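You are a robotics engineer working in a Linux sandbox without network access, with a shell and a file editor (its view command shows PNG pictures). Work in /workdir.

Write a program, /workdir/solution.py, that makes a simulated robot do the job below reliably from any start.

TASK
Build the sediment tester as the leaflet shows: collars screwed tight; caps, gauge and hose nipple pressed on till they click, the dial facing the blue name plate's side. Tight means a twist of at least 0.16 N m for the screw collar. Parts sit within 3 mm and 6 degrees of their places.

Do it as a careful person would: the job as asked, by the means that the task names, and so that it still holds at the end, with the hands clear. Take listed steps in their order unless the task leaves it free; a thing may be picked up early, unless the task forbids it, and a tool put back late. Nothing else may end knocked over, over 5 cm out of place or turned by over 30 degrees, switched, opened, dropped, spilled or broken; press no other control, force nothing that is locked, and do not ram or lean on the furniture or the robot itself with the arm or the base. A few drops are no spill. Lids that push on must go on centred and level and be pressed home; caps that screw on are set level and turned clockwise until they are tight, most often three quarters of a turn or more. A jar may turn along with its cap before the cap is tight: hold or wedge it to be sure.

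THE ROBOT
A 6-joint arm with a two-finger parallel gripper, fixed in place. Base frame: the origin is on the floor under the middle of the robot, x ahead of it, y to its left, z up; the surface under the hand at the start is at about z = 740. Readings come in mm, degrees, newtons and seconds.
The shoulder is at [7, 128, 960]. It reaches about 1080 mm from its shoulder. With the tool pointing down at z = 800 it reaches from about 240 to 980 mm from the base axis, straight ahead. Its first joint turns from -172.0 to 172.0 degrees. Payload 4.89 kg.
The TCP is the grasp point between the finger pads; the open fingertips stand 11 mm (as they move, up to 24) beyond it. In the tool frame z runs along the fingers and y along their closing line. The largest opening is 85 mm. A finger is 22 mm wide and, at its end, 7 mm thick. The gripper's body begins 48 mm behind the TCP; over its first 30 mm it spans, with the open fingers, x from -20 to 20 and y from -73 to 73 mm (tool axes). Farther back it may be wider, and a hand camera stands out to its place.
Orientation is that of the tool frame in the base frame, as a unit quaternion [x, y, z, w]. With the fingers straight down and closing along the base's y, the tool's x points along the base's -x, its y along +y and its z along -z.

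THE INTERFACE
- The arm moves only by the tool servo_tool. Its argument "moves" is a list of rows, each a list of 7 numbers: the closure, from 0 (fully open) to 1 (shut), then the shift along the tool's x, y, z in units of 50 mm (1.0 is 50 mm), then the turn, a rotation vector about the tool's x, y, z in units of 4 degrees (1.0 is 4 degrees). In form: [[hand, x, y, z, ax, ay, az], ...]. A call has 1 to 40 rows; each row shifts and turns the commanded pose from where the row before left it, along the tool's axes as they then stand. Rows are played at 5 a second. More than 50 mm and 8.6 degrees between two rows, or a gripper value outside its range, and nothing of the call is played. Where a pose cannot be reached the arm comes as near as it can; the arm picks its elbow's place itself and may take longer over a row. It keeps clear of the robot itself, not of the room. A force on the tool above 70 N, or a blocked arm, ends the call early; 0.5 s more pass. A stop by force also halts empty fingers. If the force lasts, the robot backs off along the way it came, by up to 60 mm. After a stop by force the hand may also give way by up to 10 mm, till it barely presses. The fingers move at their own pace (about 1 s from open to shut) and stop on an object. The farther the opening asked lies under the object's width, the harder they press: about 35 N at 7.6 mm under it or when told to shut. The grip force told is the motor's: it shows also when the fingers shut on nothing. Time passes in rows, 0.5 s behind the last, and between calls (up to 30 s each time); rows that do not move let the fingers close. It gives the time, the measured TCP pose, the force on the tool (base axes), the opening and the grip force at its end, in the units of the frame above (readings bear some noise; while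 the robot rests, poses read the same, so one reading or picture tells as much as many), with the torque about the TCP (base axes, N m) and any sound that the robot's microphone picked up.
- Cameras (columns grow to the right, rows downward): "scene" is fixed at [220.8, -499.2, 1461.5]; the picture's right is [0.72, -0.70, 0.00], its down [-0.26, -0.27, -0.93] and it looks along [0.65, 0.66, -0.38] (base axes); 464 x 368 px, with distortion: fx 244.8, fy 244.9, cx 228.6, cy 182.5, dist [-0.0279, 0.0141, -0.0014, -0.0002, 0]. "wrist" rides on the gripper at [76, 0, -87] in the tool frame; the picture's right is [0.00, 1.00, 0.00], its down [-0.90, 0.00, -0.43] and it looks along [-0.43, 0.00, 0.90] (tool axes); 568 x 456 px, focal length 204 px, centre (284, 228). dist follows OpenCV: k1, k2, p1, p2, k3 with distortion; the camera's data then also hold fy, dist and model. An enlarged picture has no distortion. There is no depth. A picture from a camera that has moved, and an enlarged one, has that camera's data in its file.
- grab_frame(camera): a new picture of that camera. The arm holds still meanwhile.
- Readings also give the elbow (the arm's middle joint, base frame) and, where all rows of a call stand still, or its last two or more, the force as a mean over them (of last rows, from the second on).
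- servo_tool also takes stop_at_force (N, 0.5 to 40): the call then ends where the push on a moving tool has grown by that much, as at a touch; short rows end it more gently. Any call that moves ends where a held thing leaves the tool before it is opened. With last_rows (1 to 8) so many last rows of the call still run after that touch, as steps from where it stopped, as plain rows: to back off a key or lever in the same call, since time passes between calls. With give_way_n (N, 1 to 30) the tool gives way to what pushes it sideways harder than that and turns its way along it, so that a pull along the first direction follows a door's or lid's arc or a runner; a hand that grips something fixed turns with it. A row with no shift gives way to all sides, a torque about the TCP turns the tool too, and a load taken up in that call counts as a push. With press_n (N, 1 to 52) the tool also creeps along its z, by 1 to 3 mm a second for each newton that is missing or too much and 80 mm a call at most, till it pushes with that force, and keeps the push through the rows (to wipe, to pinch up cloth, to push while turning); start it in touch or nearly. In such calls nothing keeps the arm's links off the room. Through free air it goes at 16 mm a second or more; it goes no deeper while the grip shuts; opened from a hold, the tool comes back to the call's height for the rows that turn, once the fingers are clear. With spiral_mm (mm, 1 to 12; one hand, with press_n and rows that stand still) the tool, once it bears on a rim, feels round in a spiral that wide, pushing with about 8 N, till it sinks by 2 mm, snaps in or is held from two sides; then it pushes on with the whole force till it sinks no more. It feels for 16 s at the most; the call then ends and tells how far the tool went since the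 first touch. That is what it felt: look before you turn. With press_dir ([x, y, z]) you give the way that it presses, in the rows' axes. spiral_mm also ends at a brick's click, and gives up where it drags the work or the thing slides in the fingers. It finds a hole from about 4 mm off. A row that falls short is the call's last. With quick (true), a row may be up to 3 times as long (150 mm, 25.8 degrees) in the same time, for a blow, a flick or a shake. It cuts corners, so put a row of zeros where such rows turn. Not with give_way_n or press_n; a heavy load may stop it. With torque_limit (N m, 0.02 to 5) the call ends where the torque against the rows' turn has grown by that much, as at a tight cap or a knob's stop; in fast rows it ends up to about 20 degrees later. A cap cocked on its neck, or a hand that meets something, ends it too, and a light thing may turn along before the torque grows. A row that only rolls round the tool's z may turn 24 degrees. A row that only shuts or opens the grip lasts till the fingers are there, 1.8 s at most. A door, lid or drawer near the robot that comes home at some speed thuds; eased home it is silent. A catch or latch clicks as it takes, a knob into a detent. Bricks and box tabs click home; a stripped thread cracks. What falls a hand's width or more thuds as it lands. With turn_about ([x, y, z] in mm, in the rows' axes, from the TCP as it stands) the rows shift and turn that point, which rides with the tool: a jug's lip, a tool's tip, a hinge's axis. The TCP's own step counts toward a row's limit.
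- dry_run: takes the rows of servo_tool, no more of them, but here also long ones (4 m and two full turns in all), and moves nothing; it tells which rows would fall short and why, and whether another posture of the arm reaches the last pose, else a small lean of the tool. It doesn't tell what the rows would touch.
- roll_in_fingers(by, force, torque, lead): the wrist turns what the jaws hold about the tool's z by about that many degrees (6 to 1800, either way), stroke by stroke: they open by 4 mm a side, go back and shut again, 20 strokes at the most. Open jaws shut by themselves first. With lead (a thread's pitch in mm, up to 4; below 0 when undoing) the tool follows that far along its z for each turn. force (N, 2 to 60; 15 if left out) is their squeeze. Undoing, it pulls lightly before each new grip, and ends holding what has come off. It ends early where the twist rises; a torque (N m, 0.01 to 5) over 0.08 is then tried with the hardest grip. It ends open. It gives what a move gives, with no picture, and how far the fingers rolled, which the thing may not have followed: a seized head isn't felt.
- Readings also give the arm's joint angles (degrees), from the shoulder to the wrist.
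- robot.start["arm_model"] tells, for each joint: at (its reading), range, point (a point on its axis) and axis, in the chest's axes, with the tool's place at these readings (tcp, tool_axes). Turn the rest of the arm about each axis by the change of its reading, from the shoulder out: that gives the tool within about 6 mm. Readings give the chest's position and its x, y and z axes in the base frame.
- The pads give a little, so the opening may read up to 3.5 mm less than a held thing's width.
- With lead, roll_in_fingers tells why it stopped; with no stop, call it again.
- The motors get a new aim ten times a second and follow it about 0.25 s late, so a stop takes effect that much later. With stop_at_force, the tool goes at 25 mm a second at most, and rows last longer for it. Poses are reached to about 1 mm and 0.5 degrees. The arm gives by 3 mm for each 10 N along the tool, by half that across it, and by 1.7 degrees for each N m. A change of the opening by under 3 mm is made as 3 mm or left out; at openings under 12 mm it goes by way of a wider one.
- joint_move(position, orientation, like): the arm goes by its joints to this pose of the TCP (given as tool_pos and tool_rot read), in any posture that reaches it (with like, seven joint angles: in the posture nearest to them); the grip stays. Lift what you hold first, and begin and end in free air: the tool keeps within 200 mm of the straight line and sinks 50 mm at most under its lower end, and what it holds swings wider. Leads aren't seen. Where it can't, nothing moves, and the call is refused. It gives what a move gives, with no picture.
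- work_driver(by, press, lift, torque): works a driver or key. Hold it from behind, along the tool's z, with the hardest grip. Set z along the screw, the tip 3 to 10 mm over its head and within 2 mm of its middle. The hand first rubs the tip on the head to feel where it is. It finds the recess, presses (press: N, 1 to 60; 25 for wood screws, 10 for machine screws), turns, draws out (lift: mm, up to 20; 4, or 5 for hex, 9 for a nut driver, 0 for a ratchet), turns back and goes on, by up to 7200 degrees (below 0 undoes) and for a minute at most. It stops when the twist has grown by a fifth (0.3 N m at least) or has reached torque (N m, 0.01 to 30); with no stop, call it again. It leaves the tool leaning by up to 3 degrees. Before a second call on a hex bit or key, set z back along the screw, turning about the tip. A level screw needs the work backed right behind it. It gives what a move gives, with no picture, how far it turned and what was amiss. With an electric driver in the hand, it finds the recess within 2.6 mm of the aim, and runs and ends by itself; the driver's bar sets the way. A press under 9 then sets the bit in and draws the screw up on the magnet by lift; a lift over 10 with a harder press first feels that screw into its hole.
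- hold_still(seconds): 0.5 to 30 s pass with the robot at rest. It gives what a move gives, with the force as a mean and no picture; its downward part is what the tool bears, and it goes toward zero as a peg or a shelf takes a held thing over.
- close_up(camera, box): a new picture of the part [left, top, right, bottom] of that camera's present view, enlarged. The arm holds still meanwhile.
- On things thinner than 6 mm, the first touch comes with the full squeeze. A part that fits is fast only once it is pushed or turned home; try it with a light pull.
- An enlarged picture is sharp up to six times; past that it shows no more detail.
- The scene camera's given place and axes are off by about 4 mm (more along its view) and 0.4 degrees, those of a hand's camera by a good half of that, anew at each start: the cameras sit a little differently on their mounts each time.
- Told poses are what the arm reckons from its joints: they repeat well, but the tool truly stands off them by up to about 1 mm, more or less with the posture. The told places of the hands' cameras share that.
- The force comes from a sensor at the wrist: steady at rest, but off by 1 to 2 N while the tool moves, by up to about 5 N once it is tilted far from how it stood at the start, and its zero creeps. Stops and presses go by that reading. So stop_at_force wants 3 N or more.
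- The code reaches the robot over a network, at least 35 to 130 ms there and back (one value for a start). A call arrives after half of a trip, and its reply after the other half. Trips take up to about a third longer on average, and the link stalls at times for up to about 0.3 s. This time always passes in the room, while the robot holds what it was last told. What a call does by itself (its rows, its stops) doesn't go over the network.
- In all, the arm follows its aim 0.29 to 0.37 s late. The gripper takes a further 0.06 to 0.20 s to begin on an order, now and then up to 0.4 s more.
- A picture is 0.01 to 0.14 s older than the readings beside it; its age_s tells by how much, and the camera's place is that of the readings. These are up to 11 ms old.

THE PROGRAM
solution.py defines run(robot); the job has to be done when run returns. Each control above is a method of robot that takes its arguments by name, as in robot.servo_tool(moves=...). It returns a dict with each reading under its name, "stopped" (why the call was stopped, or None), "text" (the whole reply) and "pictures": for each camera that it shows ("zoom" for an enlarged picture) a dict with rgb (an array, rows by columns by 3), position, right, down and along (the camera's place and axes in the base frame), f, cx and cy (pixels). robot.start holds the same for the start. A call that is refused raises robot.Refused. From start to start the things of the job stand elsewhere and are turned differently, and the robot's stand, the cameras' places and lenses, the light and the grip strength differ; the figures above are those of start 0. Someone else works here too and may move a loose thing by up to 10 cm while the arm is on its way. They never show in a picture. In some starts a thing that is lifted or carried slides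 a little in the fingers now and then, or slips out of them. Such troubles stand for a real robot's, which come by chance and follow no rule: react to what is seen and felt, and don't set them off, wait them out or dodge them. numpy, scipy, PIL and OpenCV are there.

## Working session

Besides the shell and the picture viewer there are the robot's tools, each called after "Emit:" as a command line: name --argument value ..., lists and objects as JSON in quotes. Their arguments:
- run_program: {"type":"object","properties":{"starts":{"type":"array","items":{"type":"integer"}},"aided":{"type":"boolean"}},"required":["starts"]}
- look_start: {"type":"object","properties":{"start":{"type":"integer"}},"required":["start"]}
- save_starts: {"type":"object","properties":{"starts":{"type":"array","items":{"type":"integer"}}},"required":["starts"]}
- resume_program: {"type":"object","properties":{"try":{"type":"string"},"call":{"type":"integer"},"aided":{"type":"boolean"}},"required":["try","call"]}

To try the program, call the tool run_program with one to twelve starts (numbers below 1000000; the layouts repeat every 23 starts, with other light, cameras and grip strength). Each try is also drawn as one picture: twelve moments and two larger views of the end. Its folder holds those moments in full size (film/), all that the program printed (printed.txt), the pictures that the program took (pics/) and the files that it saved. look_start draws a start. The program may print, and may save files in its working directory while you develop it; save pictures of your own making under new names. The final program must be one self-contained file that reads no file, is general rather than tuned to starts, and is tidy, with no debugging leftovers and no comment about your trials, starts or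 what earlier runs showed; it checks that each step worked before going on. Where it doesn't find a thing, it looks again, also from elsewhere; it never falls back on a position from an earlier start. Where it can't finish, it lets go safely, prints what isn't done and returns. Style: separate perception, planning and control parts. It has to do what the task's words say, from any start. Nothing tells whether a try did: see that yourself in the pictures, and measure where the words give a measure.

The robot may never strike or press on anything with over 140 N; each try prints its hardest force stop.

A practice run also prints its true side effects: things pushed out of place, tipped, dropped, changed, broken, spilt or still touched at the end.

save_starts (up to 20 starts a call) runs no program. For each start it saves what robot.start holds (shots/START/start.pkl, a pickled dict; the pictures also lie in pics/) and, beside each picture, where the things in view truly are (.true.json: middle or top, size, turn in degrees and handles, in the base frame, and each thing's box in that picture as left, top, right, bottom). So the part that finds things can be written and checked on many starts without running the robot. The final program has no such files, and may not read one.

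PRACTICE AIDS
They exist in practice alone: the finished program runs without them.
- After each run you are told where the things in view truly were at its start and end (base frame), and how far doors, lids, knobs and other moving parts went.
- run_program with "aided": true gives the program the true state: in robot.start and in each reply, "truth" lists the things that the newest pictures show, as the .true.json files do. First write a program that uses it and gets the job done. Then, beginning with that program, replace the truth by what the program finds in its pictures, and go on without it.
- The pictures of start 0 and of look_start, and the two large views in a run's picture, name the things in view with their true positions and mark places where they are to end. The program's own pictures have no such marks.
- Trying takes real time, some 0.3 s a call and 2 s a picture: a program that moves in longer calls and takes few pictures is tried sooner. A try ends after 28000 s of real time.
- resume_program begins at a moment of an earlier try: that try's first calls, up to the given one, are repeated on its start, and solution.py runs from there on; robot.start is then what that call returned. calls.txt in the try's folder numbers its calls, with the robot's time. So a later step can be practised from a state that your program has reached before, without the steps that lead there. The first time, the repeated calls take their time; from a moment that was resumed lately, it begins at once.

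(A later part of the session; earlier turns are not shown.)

Emit:
run_program --starts '[13,14,15,16,17,18,19,20,21,22,0,1]'

```text
start 13: the program ran to its end; ended at 3015 s after 1140 calls; force stops 0; side effects: none; picture: runs/046_start13/film.png
truly, at the start (base frame, mm): tester manifold middle [657.0, 374.0, 780.0], turned -50.0 degrees; pad support middle [391.0, 790.0, 752.0], turned -66.0 degrees; cotton pad middle [330.0, 605.0, 771.0], turned -45.0 degrees; filter funnel middle [956.0, 220.0, 797.0], turned -57.0 degrees; pad support middle [480.0, 659.0, 758.0], turned -45.0 degrees; cotton pad middle [378.0, 557.0, 771.0], turned -45.0 degrees; filter funnel middle [1003.0, 149.0, 797.0], turned -57.0 degrees; pad support middle [528.0, 610.0, 758.0], turned -45.0 degrees; cotton pad middle [426.0, 509.0, 771.0], turned -45.0 degrees; filter funnel middle [1049.0, 78.0, 797.0], turned -57.0 degrees; screw collar middle [896.0, 181.0, 774.0], turned -57.0 degrees; dust cap middle [381.0, 656.0, 766.0], turned -45.0 degrees; screw collar middle [942.0, 110.0, 774.0], turned -57.0 degrees; dust cap middle [429.0, 608.0, 766.0], turned -45.0 degrees; screw collar middle [989.0, 39.0, 774.0], turned -57.0 degrees; dust cap middle [477.0, 560.0, 766.0], turned -45.0 degrees
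truly, at the end (base frame, mm): tester manifold middle [657.0, 374.0, 780.0], turned -50.0 degrees; filter funnel middle [656.0, 375.0, 863.0], turned 59.0 degrees; filter funnel middle [599.0, 444.0, 863.0], turned 110.0 degrees; filter funnel middle [715.0, 305.0, 863.0], turned 45.0 degrees; screw collar middle [657.0, 374.0, 826.0], turned -36.0 degrees; dust cap middle [715.0, 305.0, 899.0], turned -125.0 degrees; screw collar middle [599.0, 444.0, 826.0], turned -33.0 degrees; dust cap middle [599.0, 444.0, 900.0], turned -65.0 degrees; screw collar middle [714.0, 305.0, 826.0], turned 136.0 degrees; dust cap middle [656.0, 375.0, 899.0], turned -80.0 degrees; vacuum gauge middle [851.0, 228.0, 761.0], turned -35.0 degrees; hose nipple middle [807.0, 52.0, 749.0], turned -170.0 degrees; leaflet middle [818.0, 586.0, 873.0], turned -57.0 degrees; pad board middle [429.0, 608.0, 755.0], turned -45.0 degrees
#226 filter funnel: it is no longer where it was
#522 vacuum gauge: it is no longer where it was
#538 vacuum gauge: it is not in the fingers
#555 vacuum gauge: none lies where it can be taken
#756 vacuum gauge: none lies where it can be taken
#772 vacuum gauge: none lies where it can be taken
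#972 vacuum gauge: cannot find one
#1136 vacuum gauge: cannot find one
#1140 Not fitted: vacuum gauge, hose nipple.
#1140 views 600 real 4517 cpu 1613

start 14: the program ran to its end; ended at 1668 s after 826 calls; force stops 0; side effects: none; picture: runs/046_start14/film.png
truly, at the start (base frame, mm): tester manifold middle [554.0, 352.0, 780.0], turned 150.0 degrees; pad support middle [341.0, 747.0, 752.0], turned 140.0 degrees; cotton pad middle [204.0, 584.0, 771.0], turned -51.0 degrees; filter funnel middle [793.0, 211.0, 797.0], turned -44.0 degrees; pad support middle [405.0, 652.0, 752.0], turned -71.0 degrees; cotton pad middle [246.0, 531.0, 771.0], turned -51.0 degrees; filter funnel middle [854.0, 152.0, 797.0], turned -44.0 degrees; pad support middle [401.0, 569.0, 758.0], turned -51.0 degrees; cotton pad middle [289.0, 478.0, 771.0], turned -51.0 degrees; filter funnel middle [915.0, 93.0, 797.0], turned -44.0 degrees; screw collar middle [743.0, 160.0, 774.0], turned -44.0 degrees; dust cap middle [260.0, 629.0, 766.0], turned -51.0 degrees; screw collar middle [804.0, 100.0, 774.0], turned -44.0 degrees; dust cap middle [302.0, 576.0, 766.0], turned -51.0 degrees; screw collar middle [865.0, 41.0, 774.0], turned -44.0 degrees; dust cap middle [345.0, 523.0, 766.0], turned -51.0 degrees
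truly, at the end (base frame, mm): tester manifold middle [554.0, 352.0, 780.0], turned 150.0 degrees; filter funnel middle [555.0, 352.0, 863.0], turned -1.0 degrees; filter funnel middle [632.0, 307.0, 863.0], turned -67.0 degrees; filter funnel middle [477.0, 396.0, 863.0], turned -28.0 degrees; screw collar middle [554.0, 352.0, 826.0], turned -28.0 degrees; dust cap middle [477.0, 396.0, 899.0], turned -96.0 degrees; screw collar middle [632.0, 307.0, 826.0], turned -32.0 degrees; dust cap middle [632.0, 307.0, 899.0], turned -76.0 degrees; screw collar middle [477.0, 397.0, 826.0], turned -10.0 degrees; dust cap middle [555.0, 352.0, 899.0], turned -82.0 degrees; vacuum gauge middle [691.0, 273.0, 818.0], turned 150.0 degrees; hose nipple middle [418.0, 431.0, 810.0], turned -150.0 degrees; leaflet middle [705.0, 597.0, 873.0], turned -42.0 degrees; pad board middle [302.0, 576.0, 755.0], turned -51.0 degrees; funnel board middle [804.0, 100.0, 750.0], turned -44.0 degrees
#116 pad support: it is not in the fingers
#151 pad support: it is not in the fingers
#162 pad support: the fingers do not close on it
#313 filter funnel: it is not in the fingers
#570 dust cap: it is not in the fingers
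#639 vacuum gauge: it is not in the fingers
#677 vacuum gauge: a move ended early (stopped in row 3: the force on the tool changed by as much as was asked; the commanded pose now lies on the row's line, as far along as the tool got)
#697 vacuum gauge: it is not in the fingers
#811 hose nipple: it does not sit in its place
#826 The tester is built.
#826 views 197 real 2340 cpu 215

start 15: the program ran to its end; ended at 3021 s after 1196 calls; force stops 0; side effects: none; picture: runs/046_start15/film.png
truly, at the start (base frame, mm): tester manifold middle [734.0, 234.0, 780.0], turned 82.0 degrees; pad support middle [442.0, 610.0, 752.0], turned 131.0 degrees; cotton pad middle [410.0, 446.0, 771.0], turned -59.0 degrees; filter funnel middle [947.0, 56.0, 797.0], turned -43.0 degrees; pad support middle [569.0, 462.0, 758.0], turned -59.0 degrees; cotton pad middle [445.0, 387.0, 771.0], turned -59.0 degrees; filter funnel middle [1010.0, -2.0, 797.0], turned -43.0 degrees; pad support middle [604.0, 403.0, 758.0], turned -59.0 degrees; cotton pad middle [480.0, 329.0, 771.0], turned -59.0 degrees; filter funnel middle [1072.0, -60.0, 797.0], turned -43.0 degrees; screw collar middle [899.0, 3.0, 774.0], turned -43.0 degrees; dust cap middle [472.0, 483.0, 766.0], turned -59.0 degrees; screw collar middle [961.0, -55.0, 774.0], turned -43.0 degrees; dust cap middle [507.0, 425.0, 766.0], turned -59.0 degrees; screw collar middle [1023.0, -112.0, 774.0], turned -43.0 degrees; dust cap middle [542.0, 366.0, 766.0], turned -59.0 degrees
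truly, at the end (base frame, mm): tester manifold middle [734.0, 234.0, 780.0], turned 82.0 degrees; filter funnel middle [734.0, 234.0, 863.0], turned 70.0 degrees; filter funnel middle [722.0, 145.0, 863.0], turned 80.0 degrees; filter funnel middle [748.0, 323.0, 863.0], turned 120.0 degrees; screw collar middle [734.0, 234.0, 826.0], turned 0.0 degrees; dust cap middle [748.0, 323.0, 899.0], turned -67.0 degrees; screw collar middle [721.0, 145.0, 826.0], turned 117.0 degrees; dust cap middle [722.0, 145.0, 899.0], turned -82.0 degrees; screw collar middle [747.0, 323.0, 825.0], turned -14.0 degrees; dust cap middle [734.0, 234.0, 899.0], turned -82.0 degrees; vacuum gauge middle [823.0, -115.0, 749.0], turned -146.0 degrees; leaflet middle [959.0, 444.0, 873.0], turned -51.0 degrees; pad board middle [507.0, 425.0, 755.0], turned -59.0 degrees; funnel board middle [961.0, -55.0, 750.0], turned -43.0 degrees
#129 cotton pad: it is not in the fingers
#170 cotton pad: it is not in the fingers
#592 vacuum gauge: it is not in the fingers
#664 vacuum gauge: it does not go down into its place
#684 vacuum gauge: it is not in the fingers
#876 vacuum gauge: cannot find one
#1034 vacuum gauge: cannot find one
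#1192 vacuum gauge: cannot find one
#1196 Not fitted: vacuum gauge, hose nipple.
#1196 views 555 real 4820 cpu 1491

start 16: the program ran to its end; ended at 1271 s after 639 calls; force stops 0; side effects: none; picture: runs/046_start16/film.png
truly, at the start (base frame, mm): tester manifold middle [667.0, 291.0, 780.0], turned -97.0 degrees; pad support middle [477.0, 669.0, 752.0], turned 132.0 degrees; cotton pad middle [324.0, 553.0, 771.0], turned -63.0 degrees; filter funnel middle [889.0, 182.0, 797.0], turned -45.0 degrees; pad support middle [483.0, 557.0, 758.0], turned -63.0 degrees; cotton pad middle [354.0, 492.0, 771.0], turned -63.0 degrees; filter funnel middle [949.0, 122.0, 797.0], turned -45.0 degrees; pad support middle [563.0, 525.0, 752.0], turned -141.0 degrees; cotton pad middle [385.0, 432.0, 771.0], turned -63.0 degrees; filter funnel middle [1009.0, 62.0, 797.0], turned -45.0 degrees; screw collar middle [838.0, 131.0, 774.0], turned -45.0 degrees; dust cap middle [388.0, 585.0, 766.0], turned -63.0 degrees; screw collar middle [898.0, 71.0, 774.0], turned -45.0 degrees; dust cap middle [418.0, 525.0, 766.0], turned -63.0 degrees; screw collar middle [958.0, 11.0, 774.0], turned -45.0 degrees; dust cap middle [449.0, 464.0, 766.0], turned -63.0 degrees
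truly, at the end (base frame, mm): tester manifold middle [667.0, 291.0, 780.0], turned -97.0 degrees; filter funnel middle [668.0, 291.0, 863.0], turned -22.0 degrees; filter funnel middle [679.0, 380.0, 863.0], turned 96.0 degrees; filter funnel middle [657.0, 202.0, 863.0], turned 128.0 degrees; screw collar middle [667.0, 291.0, 826.0], turned -22.0 degrees; dust cap middle [657.0, 202.0, 899.0], turned -97.0 degrees; screw collar middle [678.0, 380.0, 826.0], turned -21.0 degrees; dust cap middle [679.0, 380.0, 899.0], turned -84.0 degrees; screw collar middle [656.0, 201.0, 826.0], turned 78.0 degrees; dust cap middle [668.0, 291.0, 899.0], turned -87.0 degrees; vacuum gauge middle [686.0, 448.0, 818.0], turned -97.0 degrees; hose nipple middle [648.0, 134.0, 810.0], turned 142.0 degrees; leaflet middle [797.0, 589.0, 873.0], turned -46.0 degrees; funnel board middle [898.0, 71.0, 750.0], turned -45.0 degrees; pad board middle [418.0, 525.0, 755.0], turned -63.0 degrees
#392 dust cap: it is not in the fingers
#463 dust cap: it is not in the fingers
#511 vacuum gauge: it is not in the fingers
#584 hose nipple: it is not in the fingers
#639 The tester is built.
#639 views 154 real 1737 cpu 127

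start 17: the program ran to its end; ended at 848 s after 466 calls; force stops 0; side effects: sd funnel0 on the floor; picture: runs/046_start17/film.png
truly, at the start (base frame, mm): tester manifold middle [715.0, 296.0, 780.0], turned -62.0 degrees; pad support middle [450.0, 624.0, 752.0], turned -172.0 degrees; cotton pad middle [339.0, 457.0, 771.0], turned -45.0 degrees; filter funnel middle [914.0, 85.0, 797.0], turned -46.0 degrees; pad support middle [489.0, 511.0, 758.0], turned -45.0 degrees; cotton pad middle [387.0, 409.0, 771.0], turned -45.0 degrees; filter funnel middle [972.0, 24.0, 797.0], turned -46.0 degrees; pad support middle [537.0, 462.0, 758.0], turned -45.0 degrees; cotton pad middle [436.0, 361.0, 771.0], turned -45.0 degrees; filter funnel middle [1031.0, -38.0, 797.0], turned -46.0 degrees; screw collar middle [861.0, 36.0, 774.0], turned -46.0 degrees; dust cap middle [390.0, 508.0, 766.0], turned -45.0 degrees; screw collar middle [920.0, -26.0, 774.0], turned -46.0 degrees; dust cap middle [438.0, 460.0, 766.0], turned -45.0 degrees; screw collar middle [979.0, -87.0, 774.0], turned -46.0 degrees; dust cap middle [486.0, 412.0, 766.0], turned -45.0 degrees
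truly, at the end (base frame, mm): tester manifold middle [715.0, 296.0, 780.0], turned -62.0 degrees; pad support middle [757.0, 216.0, 818.0], turned 141.0 degrees; cotton pad middle [757.0, 216.0, 830.0], turned -92.0 degrees; filter funnel middle [716.0, 296.0, 863.0], turned 85.0 degrees; cotton pad middle [715.0, 297.0, 830.0], turned -62.0 degrees; filter funnel middle [674.0, 376.0, 863.0], turned 146.0 degrees; screw collar middle [861.0, 36.0, 774.0], turned -46.0 degrees; dust cap middle [390.0, 508.0, 766.0], turned -45.0 degrees; screw collar middle [920.0, -26.0, 774.0], turned -46.0 degrees; dust cap middle [438.0, 460.0, 766.0], turned -45.0 degrees; screw collar middle [979.0, -87.0, 774.0], turned -46.0 degrees; dust cap middle [486.0, 412.0, 766.0], turned -45.0 degrees; vacuum gauge middle [798.0, -120.0, 749.0], turned 60.0 degrees; hose nipple middle [725.0, -39.0, 749.0], turned 66.0 degrees; leaflet middle [899.0, 432.0, 873.0], turned -45.0 degrees; pad board middle [438.0, 460.0, 755.0], turned -45.0 degrees
#85 pad support: it is not in the fingers
#207 filter funnel: the arm does not get there
#210 filter funnel: it is not in the fingers
#230 filter funnel: it is no longer where it was
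#338 filter funnel: cannot find one
#400 filter funnel: cannot find one
#462 filter funnel: cannot find one
#466 Not fitted: filter funnel, screw collar, screw collar, screw collar, dust cap, dust cap, dust cap, vacuum gauge, hose nipple.
#466 views 197 real 1161 cpu 159

start 18: the program ran to its end; ended at 1166 s after 601 calls; force stops 0; side effects: none; picture: runs/046_start18/film.png
truly, at the start (base frame, mm): tester manifold middle [698.0, 331.0, 780.0], turned -52.0 degrees; pad support middle [355.0, 657.0, 752.0], turned -86.0 degrees; cotton pad middle [290.0, 473.0, 771.0], turned -47.0 degrees; filter funnel middle [877.0, 87.0, 797.0], turned -59.0 degrees; pad support middle [441.0, 522.0, 758.0], turned -47.0 degrees; cotton pad middle [337.0, 423.0, 771.0], turned -47.0 degrees; filter funnel middle [921.0, 14.0, 797.0], turned -59.0 degrees; pad support middle [526.0, 517.0, 752.0], turned -32.0 degrees; cotton pad middle [384.0, 374.0, 771.0], turned -47.0 degrees; filter funnel middle [965.0, -59.0, 797.0], turned -59.0 degrees; screw collar middle [815.0, 49.0, 774.0], turned -59.0 degrees; dust cap middle [342.0, 522.0, 766.0], turned -47.0 degrees; screw collar middle [859.0, -23.0, 774.0], turned -59.0 degrees; dust cap middle [389.0, 473.0, 766.0], turned -47.0 degrees; screw collar middle [903.0, -96.0, 774.0], turned -59.0 degrees; dust cap middle [436.0, 424.0, 766.0], turned -47.0 degrees
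truly, at the end (base frame, mm): tester manifold middle [698.0, 331.0, 780.0], turned -52.0 degrees; filter funnel middle [697.0, 330.0, 864.0], turned -129.0 degrees; filter funnel middle [643.0, 403.0, 863.0], turned -42.0 degrees; cotton pad middle [698.0, 330.0, 830.0], turned -151.0 degrees; filter funnel middle [754.0, 260.0, 863.0], turned 114.0 degrees; screw collar middle [698.0, 331.0, 826.0], turned -36.0 degrees; dust cap middle [342.0, 522.0, 766.0], turned -47.0 degrees; screw collar middle [697.0, 329.0, 853.0], turned -35.0 degrees; dust cap middle [389.0, 473.0, 766.0], turned -47.0 degrees; screw collar middle [643.0, 402.0, 826.0], turned -20.0 degrees; dust cap middle [436.0, 424.0, 766.0], turned -47.0 degrees; vacuum gauge middle [689.0, 100.0, 749.0], turned 116.0 degrees; hose nipple middle [729.0, -37.0, 749.0], turned -67.0 degrees; leaflet middle [843.0, 494.0, 873.0], turned -46.0 degrees; pad board middle [389.0, 473.0, 755.0], turned -47.0 degrees
#184 cotton pad: it is not in the fingers
#326 screw collar: it is not in the fingers
#469 screw collar: cannot find one
#533 screw collar: cannot find one
#597 screw collar: cannot find one
#601 Not fitted: screw collar, dust cap, dust cap, dust cap, vacuum gauge, hose nipple.
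#601 views 222 real 1635 cpu 196

start 19: the program ran to its end; ended at 1579 s after 771 calls; force stops 0; side effects: none; picture: runs/046_start19/film.png
truly, at the start (base frame, mm): tester manifold middle [630.0, 312.0, 780.0], turned -90.0 degrees; pad support middle [274.0, 664.0, 752.0], turned -136.0 degrees; cotton pad middle [245.0, 494.0, 771.0], turned -47.0 degrees; filter funnel middle [837.0, 167.0, 797.0], turned -47.0 degrees; pad support middle [397.0, 541.0, 758.0], turned -47.0 degrees; cotton pad middle [291.0, 444.0, 771.0], turned -47.0 degrees; filter funnel middle [895.0, 105.0, 797.0], turned -47.0 degrees; pad support middle [443.0, 491.0, 758.0], turned -47.0 degrees; cotton pad middle [338.0, 394.0, 771.0], turned -47.0 degrees; filter funnel middle [953.0, 43.0, 797.0], turned -47.0 degrees; screw collar middle [784.0, 118.0, 774.0], turned -47.0 degrees; dust cap middle [298.0, 542.0, 766.0], turned -47.0 degrees; screw collar middle [842.0, 56.0, 774.0], turned -47.0 degrees; dust cap middle [344.0, 492.0, 766.0], turned -47.0 degrees; screw collar middle [900.0, -6.0, 774.0], turned -47.0 degrees; dust cap middle [390.0, 442.0, 766.0], turned -47.0 degrees
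truly, at the end (base frame, mm): tester manifold middle [630.0, 312.0, 780.0], turned -90.0 degrees; filter funnel middle [630.0, 313.0, 863.0], turned -52.0 degrees; filter funnel middle [631.0, 402.0, 863.0], turned -139.0 degrees; filter funnel middle [630.0, 223.0, 863.0], turned -120.0 degrees; screw collar middle [630.0, 312.0, 826.0], turned 1.0 degrees; dust cap middle [630.0, 223.0, 899.0], turned -92.0 degrees; screw collar middle [630.0, 402.0, 825.0], turned -94.0 degrees; dust cap middle [631.0, 402.0, 899.0], turned -62.0 degrees; screw collar middle [630.0, 222.0, 825.0], turned -135.0 degrees; dust cap middle [630.0, 313.0, 899.0], turned -77.0 degrees; vacuum gauge middle [630.0, 470.0, 818.0], turned -90.0 degrees; hose nipple middle [630.0, 154.0, 810.0], turned -171.0 degrees; leaflet middle [813.0, 529.0, 873.0], turned -42.0 degrees; funnel board middle [842.0, 56.0, 750.0], turned -47.0 degrees; pad board middle [344.0, 492.0, 755.0], turned -47.0 degrees
#204 filter funnel: the arm does not get there
#224 filter funnel: it is not in the fingers
#280 filter funnel: it is not in the fingers
#301 filter funnel: it is not in the fingers
#319 filter funnel: it is not in the fingers
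#455 screw collar: it is not in the fingers
#541 dust cap: it is not in the fingers
#656 vacuum gauge: it is not in the fingers
#771 The tester is built.
#771 views 180 real 2257 cpu 188

start 20: the program ran to its end; ended at 1249 s after 629 calls; force stops 0; side effects: none; picture: runs/046_start20/film.png
truly, at the start (base frame, mm): tester manifold middle [605.0, 303.0, 780.0], turned 104.0 degrees; pad support middle [295.0, 679.0, 752.0], turned 16.0 degrees; cotton pad middle [269.0, 527.0, 771.0], turned -45.0 degrees; filter funnel middle [857.0, 160.0, 797.0], turned -53.0 degrees; pad support middle [419.0, 581.0, 758.0], turned -45.0 degrees; cotton pad middle [317.0, 479.0, 771.0], turned -45.0 degrees; filter funnel middle [908.0, 93.0, 797.0], turned -53.0 degrees; pad support middle [524.0, 507.0, 752.0], turned -39.0 degrees; cotton pad middle [365.0, 431.0, 771.0], turned -45.0 degrees; filter funnel middle [960.0, 25.0, 797.0], turned -53.0 degrees; screw collar middle [799.0, 116.0, 774.0], turned -53.0 degrees; dust cap middle [320.0, 578.0, 766.0], turned -45.0 degrees; screw collar middle [851.0, 49.0, 774.0], turned -53.0 degrees; dust cap middle [368.0, 530.0, 766.0], turned -45.0 degrees; screw collar middle [903.0, -19.0, 774.0], turned -53.0 degrees; dust cap middle [416.0, 482.0, 766.0], turned -45.0 degrees
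truly, at the end (base frame, mm): tester manifold middle [606.0, 302.0, 780.0], turned 104.0 degrees; filter funnel middle [606.0, 302.0, 863.0], turned -54.0 degrees; filter funnel middle [628.0, 215.0, 863.0], turned -39.0 degrees; filter funnel middle [585.0, 389.0, 863.0], turned 113.0 degrees; screw collar middle [606.0, 302.0, 826.0], turned -38.0 degrees; dust cap middle [585.0, 389.0, 899.0], turned -30.0 degrees; screw collar middle [627.0, 215.0, 826.0], turned -3.0 degrees; dust cap middle [628.0, 215.0, 899.0], turned -77.0 degrees; screw collar middle [584.0, 390.0, 826.0], turned -6.0 degrees; dust cap middle [606.0, 302.0, 899.0], turned -77.0 degrees; vacuum gauge middle [643.0, 149.0, 818.0], turned 103.0 degrees; hose nipple middle [568.0, 456.0, 810.0], turned -101.0 degrees; leaflet middle [769.0, 555.0, 873.0], turned -43.0 degrees; pad board middle [368.0, 530.0, 755.0], turned -45.0 degrees; funnel board middle [851.0, 49.0, 750.0], turned -53.0 degrees
#117 pad support: it is not in the fingers
#322 screw collar: it is not in the fingers
#497 dust cap: it is not in the fingers
#595 hose nipple: it is not in the fingers
#629 The tester is built.
#629 views 147 real 1758 cpu 125

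start 21: the program ran to its end; ended at 1969 s after 997 calls; force stops 0; side effects: none; picture: runs/046_start21/film.png
truly, at the start (base frame, mm): tester manifold middle [641.0, 427.0, 780.0], turned -38.0 degrees; pad support middle [322.0, 778.0, 752.0], turned -7.0 degrees; cotton pad middle [269.0, 598.0, 771.0], turned -45.0 degrees; filter funnel middle [818.0, 252.0, 797.0], turned -45.0 degrees; pad support middle [419.0, 652.0, 758.0], turned -45.0 degrees; cotton pad middle [317.0, 550.0, 771.0], turned -45.0 degrees; filter funnel middle [878.0, 192.0, 797.0], turned -45.0 degrees; pad support middle [467.0, 604.0, 758.0], turned -45.0 degrees; cotton pad middle [365.0, 502.0, 771.0], turned -45.0 degrees; filter funnel middle [938.0, 132.0, 797.0], turned -45.0 degrees; screw collar middle [767.0, 202.0, 774.0], turned -45.0 degrees; dust cap middle [320.0, 649.0, 766.0], turned -45.0 degrees; screw collar middle [827.0, 141.0, 774.0], turned -45.0 degrees; dust cap middle [368.0, 601.0, 766.0], turned -45.0 degrees; screw collar middle [887.0, 81.0, 774.0], turned -45.0 degrees; dust cap middle [416.0, 553.0, 766.0], turned -45.0 degrees
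truly, at the end (base frame, mm): tester manifold middle [642.0, 427.0, 780.0], turned -38.0 degrees; filter funnel middle [642.0, 427.0, 863.0], turned -82.0 degrees; filter funnel middle [571.0, 482.0, 863.0], turned -57.0 degrees; filter funnel middle [714.0, 372.0, 863.0], turned 140.0 degrees; screw collar middle [642.0, 427.0, 825.0], turned -94.0 degrees; dust cap middle [714.0, 372.0, 899.0], turned -82.0 degrees; screw collar middle [571.0, 482.0, 826.0], turned -4.0 degrees; dust cap middle [571.0, 482.0, 899.0], turned -67.0 degrees; screw collar middle [713.0, 372.0, 826.0], turned -26.0 degrees; dust cap middle [642.0, 427.0, 899.0], turned -68.0 degrees; vacuum gauge middle [517.0, 524.0, 818.0], turned -38.0 degrees; hose nipple middle [767.0, 330.0, 810.0], turned -98.0 degrees; leaflet middle [784.0, 636.0, 873.0], turned -53.0 degrees; pad board middle [368.0, 601.0, 755.0], turned -45.0 degrees; funnel board middle [827.0, 141.0, 750.0], turned -45.0 degrees
#135 pad support: it is not in the fingers
#172 pad support: it is not in the fingers
#233 cotton pad: it is not in the fingers
#267 cotton pad: it is not in the fingers
#405 cotton pad: a move ended early (stopped in row 10: the force on the tool changed by as much as was asked; the commanded pose now lies on the row's line, as far along as the tool got)
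#438 cotton pad: it has slid too far in the fingers
#481 cotton pad: it is not in the fingers
#496 filter funnel: the arm does not get there
#561 filter funnel: it does not sit in its place
#694 screw collar: it is not in the fingers
#710 screw collar: it is not in the fingers
#902 vacuum gauge: it is not in the fingers
#997 The tester is built.
#997 views 328 real 2748 cpu 289

start 22: the program ran to its end; ended at 930 s after 515 calls; force stops 0; side effects: none; picture: runs/046_start22/film.png
truly, at the start (base frame, mm): tester manifold middle [696.0, 260.0, 780.0], turned -52.0 degrees; pad support middle [401.0, 576.0, 752.0], turned 7.0 degrees; cotton pad middle [344.0, 446.0, 771.0], turned -46.0 degrees; filter funnel middle [889.0, 111.0, 797.0], turned -45.0 degrees; pad support middle [534.0, 531.0, 752.0], turned -29.0 degrees; cotton pad middle [392.0, 397.0, 771.0], turned -46.0 degrees; filter funnel middle [949.0, 51.0, 797.0], turned -45.0 degrees; pad support middle [543.0, 448.0, 758.0], turned -46.0 degrees; cotton pad middle [439.0, 348.0, 771.0], turned -46.0 degrees; filter funnel middle [1009.0, -9.0, 797.0], turned -45.0 degrees; screw collar middle [838.0, 60.0, 774.0], turned -45.0 degrees; dust cap middle [396.0, 496.0, 766.0], turned -46.0 degrees; screw collar middle [898.0, 0.0, 774.0], turned -45.0 degrees; dust cap middle [443.0, 447.0, 766.0], turned -46.0 degrees; screw collar middle [958.0, -60.0, 774.0], turned -45.0 degrees; dust cap middle [491.0, 398.0, 766.0], turned -46.0 degrees
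truly, at the end (base frame, mm): tester manifold middle [696.0, 260.0, 780.0], turned -52.0 degrees; pad support middle [751.0, 189.0, 818.0], turned -53.0 degrees; cotton pad middle [750.0, 190.0, 830.0], turned -83.0 degrees; filter funnel middle [696.0, 260.0, 863.0], turned -37.0 degrees; filter funnel middle [640.0, 331.0, 863.0], turned 98.0 degrees; cotton pad middle [697.0, 260.0, 830.0], turned -22.0 degrees; filter funnel middle [993.0, -279.0, 756.0], turned 26.0 degrees; screw collar middle [838.0, 60.0, 774.0], turned -45.0 degrees; dust cap middle [397.0, 495.0, 766.0], turned -46.0 degrees; screw collar middle [898.0, 0.0, 774.0], turned -45.0 degrees; dust cap middle [444.0, 446.0, 766.0], turned -46.0 degrees; screw collar middle [958.0, -60.0, 774.0], turned -45.0 degrees; dust cap middle [491.0, 398.0, 766.0], turned -46.0 degrees; vacuum gauge middle [724.0, -26.0, 749.0], turned -153.0 degrees; hose nipple middle [799.0, -121.0, 749.0], turned -25.0 degrees; leaflet middle [845.0, 414.0, 873.0], turned -36.0 degrees
#151 cotton pad: it is not in the fingers
#280 filter funnel: it is not in the fingers
#369 filter funnel: cannot find one
#440 filter funnel: cannot find one
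#511 filter funnel: cannot find one
#515 Not fitted: filter funnel, screw collar, screw collar, screw collar, dust cap, dust cap, dust cap, vacuum gauge, hose nipple.
#515 views 217 real 1260 cpu 204

start 0: the program ran to its end; ended at 1901 s after 906 calls; force stops 0; side effects: none; picture: runs/046_start0/film.png
truly, at the start (base frame, mm): tester manifold middle [603.0, 293.0, 780.0], turned 59.0 degrees; pad support middle [361.0, 628.0, 752.0], turned 85.0 degrees; cotton pad middle [342.0, 446.0, 771.0], turned -43.0 degrees; filter funnel middle [869.0, 109.0, 797.0], turned -44.0 degrees; pad support middle [489.0, 505.0, 758.0], turned -43.0 degrees; cotton pad middle [391.0, 400.0, 771.0], turned -43.0 degrees; filter funnel middle [930.0, 49.0, 797.0], turned -44.0 degrees; pad support middle [584.0, 492.0, 752.0], turned 77.0 degrees; cotton pad middle [441.0, 353.0, 771.0], turned -43.0 degrees; filter funnel middle [991.0, -10.0, 797.0], turned -44.0 degrees; screw collar middle [819.0, 57.0, 774.0], turned -44.0 degrees; dust cap middle [391.0, 499.0, 766.0], turned -43.0 degrees; screw collar middle [880.0, -2.0, 774.0], turned -44.0 degrees; dust cap middle [440.0, 452.0, 766.0], turned -43.0 degrees; screw collar middle [941.0, -62.0, 774.0], turned -44.0 degrees; dust cap middle [490.0, 406.0, 766.0], turned -43.0 degrees
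truly, at the end (base frame, mm): tester manifold middle [603.0, 293.0, 780.0], turned 59.0 degrees; filter funnel middle [603.0, 292.0, 863.0], turned -122.0 degrees; filter funnel middle [557.0, 216.0, 863.0], turned -3.0 degrees; filter funnel middle [650.0, 369.0, 863.0], turned 110.0 degrees; screw collar middle [603.0, 293.0, 825.0], turned -47.0 degrees; dust cap middle [650.0, 369.0, 899.0], turned -90.0 degrees; screw collar middle [556.0, 216.0, 826.0], turned -13.0 degrees; dust cap middle [557.0, 216.0, 899.0], turned -90.0 degrees; screw collar middle [650.0, 370.0, 826.0], turned -2.0 degrees; dust cap middle [603.0, 292.0, 899.0], turned -60.0 degrees; vacuum gauge middle [521.0, 158.0, 818.0], turned 59.0 degrees; pad board middle [440.0, 452.0, 755.0], turned -43.0 degrees; leaflet middle [870.0, 469.0, 873.0], turned -42.0 degrees
#107 pad support: it is not in the fingers
#141 pad support: the fingers do not close on it
#207 cotton pad: it is not in the fingers
#245 cotton pad: it is not in the fingers
#271 cotton pad: it is not in the fingers
#332 filter funnel: it is not in the fingers
#510 screw collar: it is not in the fingers
#671 vacuum gauge: it is not in the fingers
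#703 vacuum gauge: a move ended early (stopped in row 3: the force on the tool changed by as much as was asked; the commanded pose now lies on the row's line, as far along as the tool got)
#726 vacuum gauge: it is not in the fingers
#795 hose nipple: it is not in the fingers
#827 hose nipple: it is not in the fingers
#906 The tester is built.
#906 views 225 real 2738 cpu 312

start 1: the program ran to its end; ended at 1569 s after 772 calls; force stops 0; side effects: none; picture: runs/046_start1/film.png
truly, at the start (base frame, mm): tester manifold middle [728.0, 233.0, 780.0], turned -135.0 degrees; pad support middle [514.0, 658.0, 752.0], turned 3.0 degrees; cotton pad middle [327.0, 507.0, 771.0], turned -46.0 degrees; filter funnel middle [924.0, 146.0, 797.0], turned -45.0 degrees; pad support middle [539.0, 569.0, 752.0], turned 41.0 degrees; cotton pad middle [374.0, 459.0, 771.0], turned -46.0 degrees; filter funnel middle [984.0, 86.0, 797.0], turned -45.0 degrees; pad support middle [572.0, 467.0, 752.0], turned -117.0 degrees; cotton pad middle [422.0, 410.0, 771.0], turned -46.0 degrees; filter funnel middle [1044.0, 26.0, 797.0], turned -45.0 degrees; screw collar middle [873.0, 95.0, 774.0], turned -45.0 degrees; dust cap middle [378.0, 558.0, 766.0], turned -46.0 degrees; screw collar middle [933.0, 35.0, 774.0], turned -45.0 degrees; dust cap middle [426.0, 509.0, 766.0], turned -46.0 degrees; screw collar middle [993.0, -25.0, 774.0], turned -45.0 degrees; dust cap middle [473.0, 461.0, 766.0], turned -46.0 degrees
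truly, at the end (base frame, mm): tester manifold middle [728.0, 233.0, 780.0], turned -135.0 degrees; filter funnel middle [729.0, 234.0, 863.0], turned -118.0 degrees; filter funnel middle [793.0, 296.0, 863.0], turned -33.0 degrees; filter funnel middle [665.0, 170.0, 863.0], turned 125.0 degrees; screw collar middle [664.0, 170.0, 826.0], turned 102.0 degrees; dust cap middle [665.0, 170.0, 899.0], turned 62.0 degrees; screw collar middle [728.0, 233.0, 826.0], turned -30.0 degrees; dust cap middle [793.0, 296.0, 899.0], turned -21.0 degrees; screw collar middle [792.0, 297.0, 826.0], turned 82.0 degrees; dust cap middle [729.0, 234.0, 899.0], turned -61.0 degrees; vacuum gauge middle [841.0, 344.0, 818.0], turned -135.0 degrees; hose nipple middle [616.0, 122.0, 810.0], turned 73.0 degrees; leaflet middle [937.0, 452.0, 873.0], turned -46.0 degrees; funnel board middle [933.0, 36.0, 750.0], turned -45.0 degrees
#218 filter funnel: the arm does not get there
#258 filter funnel: it is not in the fingers
#292 screw collar: it is not in the fingers
#433 screw collar: it is not in the fingers
#451 screw collar: it is not in the fingers
#531 dust cap: it is no longer where it was
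#573 dust cap: it is not in the fingers
#714 hose nipple: it is not in the fingers
#772 The tester is built.
#772 views 185 real 2122 cpu 176
```

```bash
cd /workdir && ls && wc -l src/*.py && ls runs | tail -30
```

```text
__pycache__
bench
build.sh
dev
log.txt
pics
runs
shots
solution.py
src
start0
   107 src/00_geometry.py
   384 src/10_models.py
    35 src/15_hand.py
   253 src/20_fit.py
   490 src/30_search.py
   336 src/40_plan.py
   196 src/50_arm.py
   242 src/60_survey.py
   393 src/70_job.py
  2436 total
044_start19
044_start3
044_start4
044_start5
044_start8
044_start9
045_start1
045_start10
045_start11
045_start12
045_start2
045_start3
045_start4
045_start5
045_start6
045_start7
045_start8
045_start9
046_start0
046_start1
046_start13
046_start14
046_start15
046_start16
046_start17
046_start18
046_start19
046_start20
046_start21
046_start22
```

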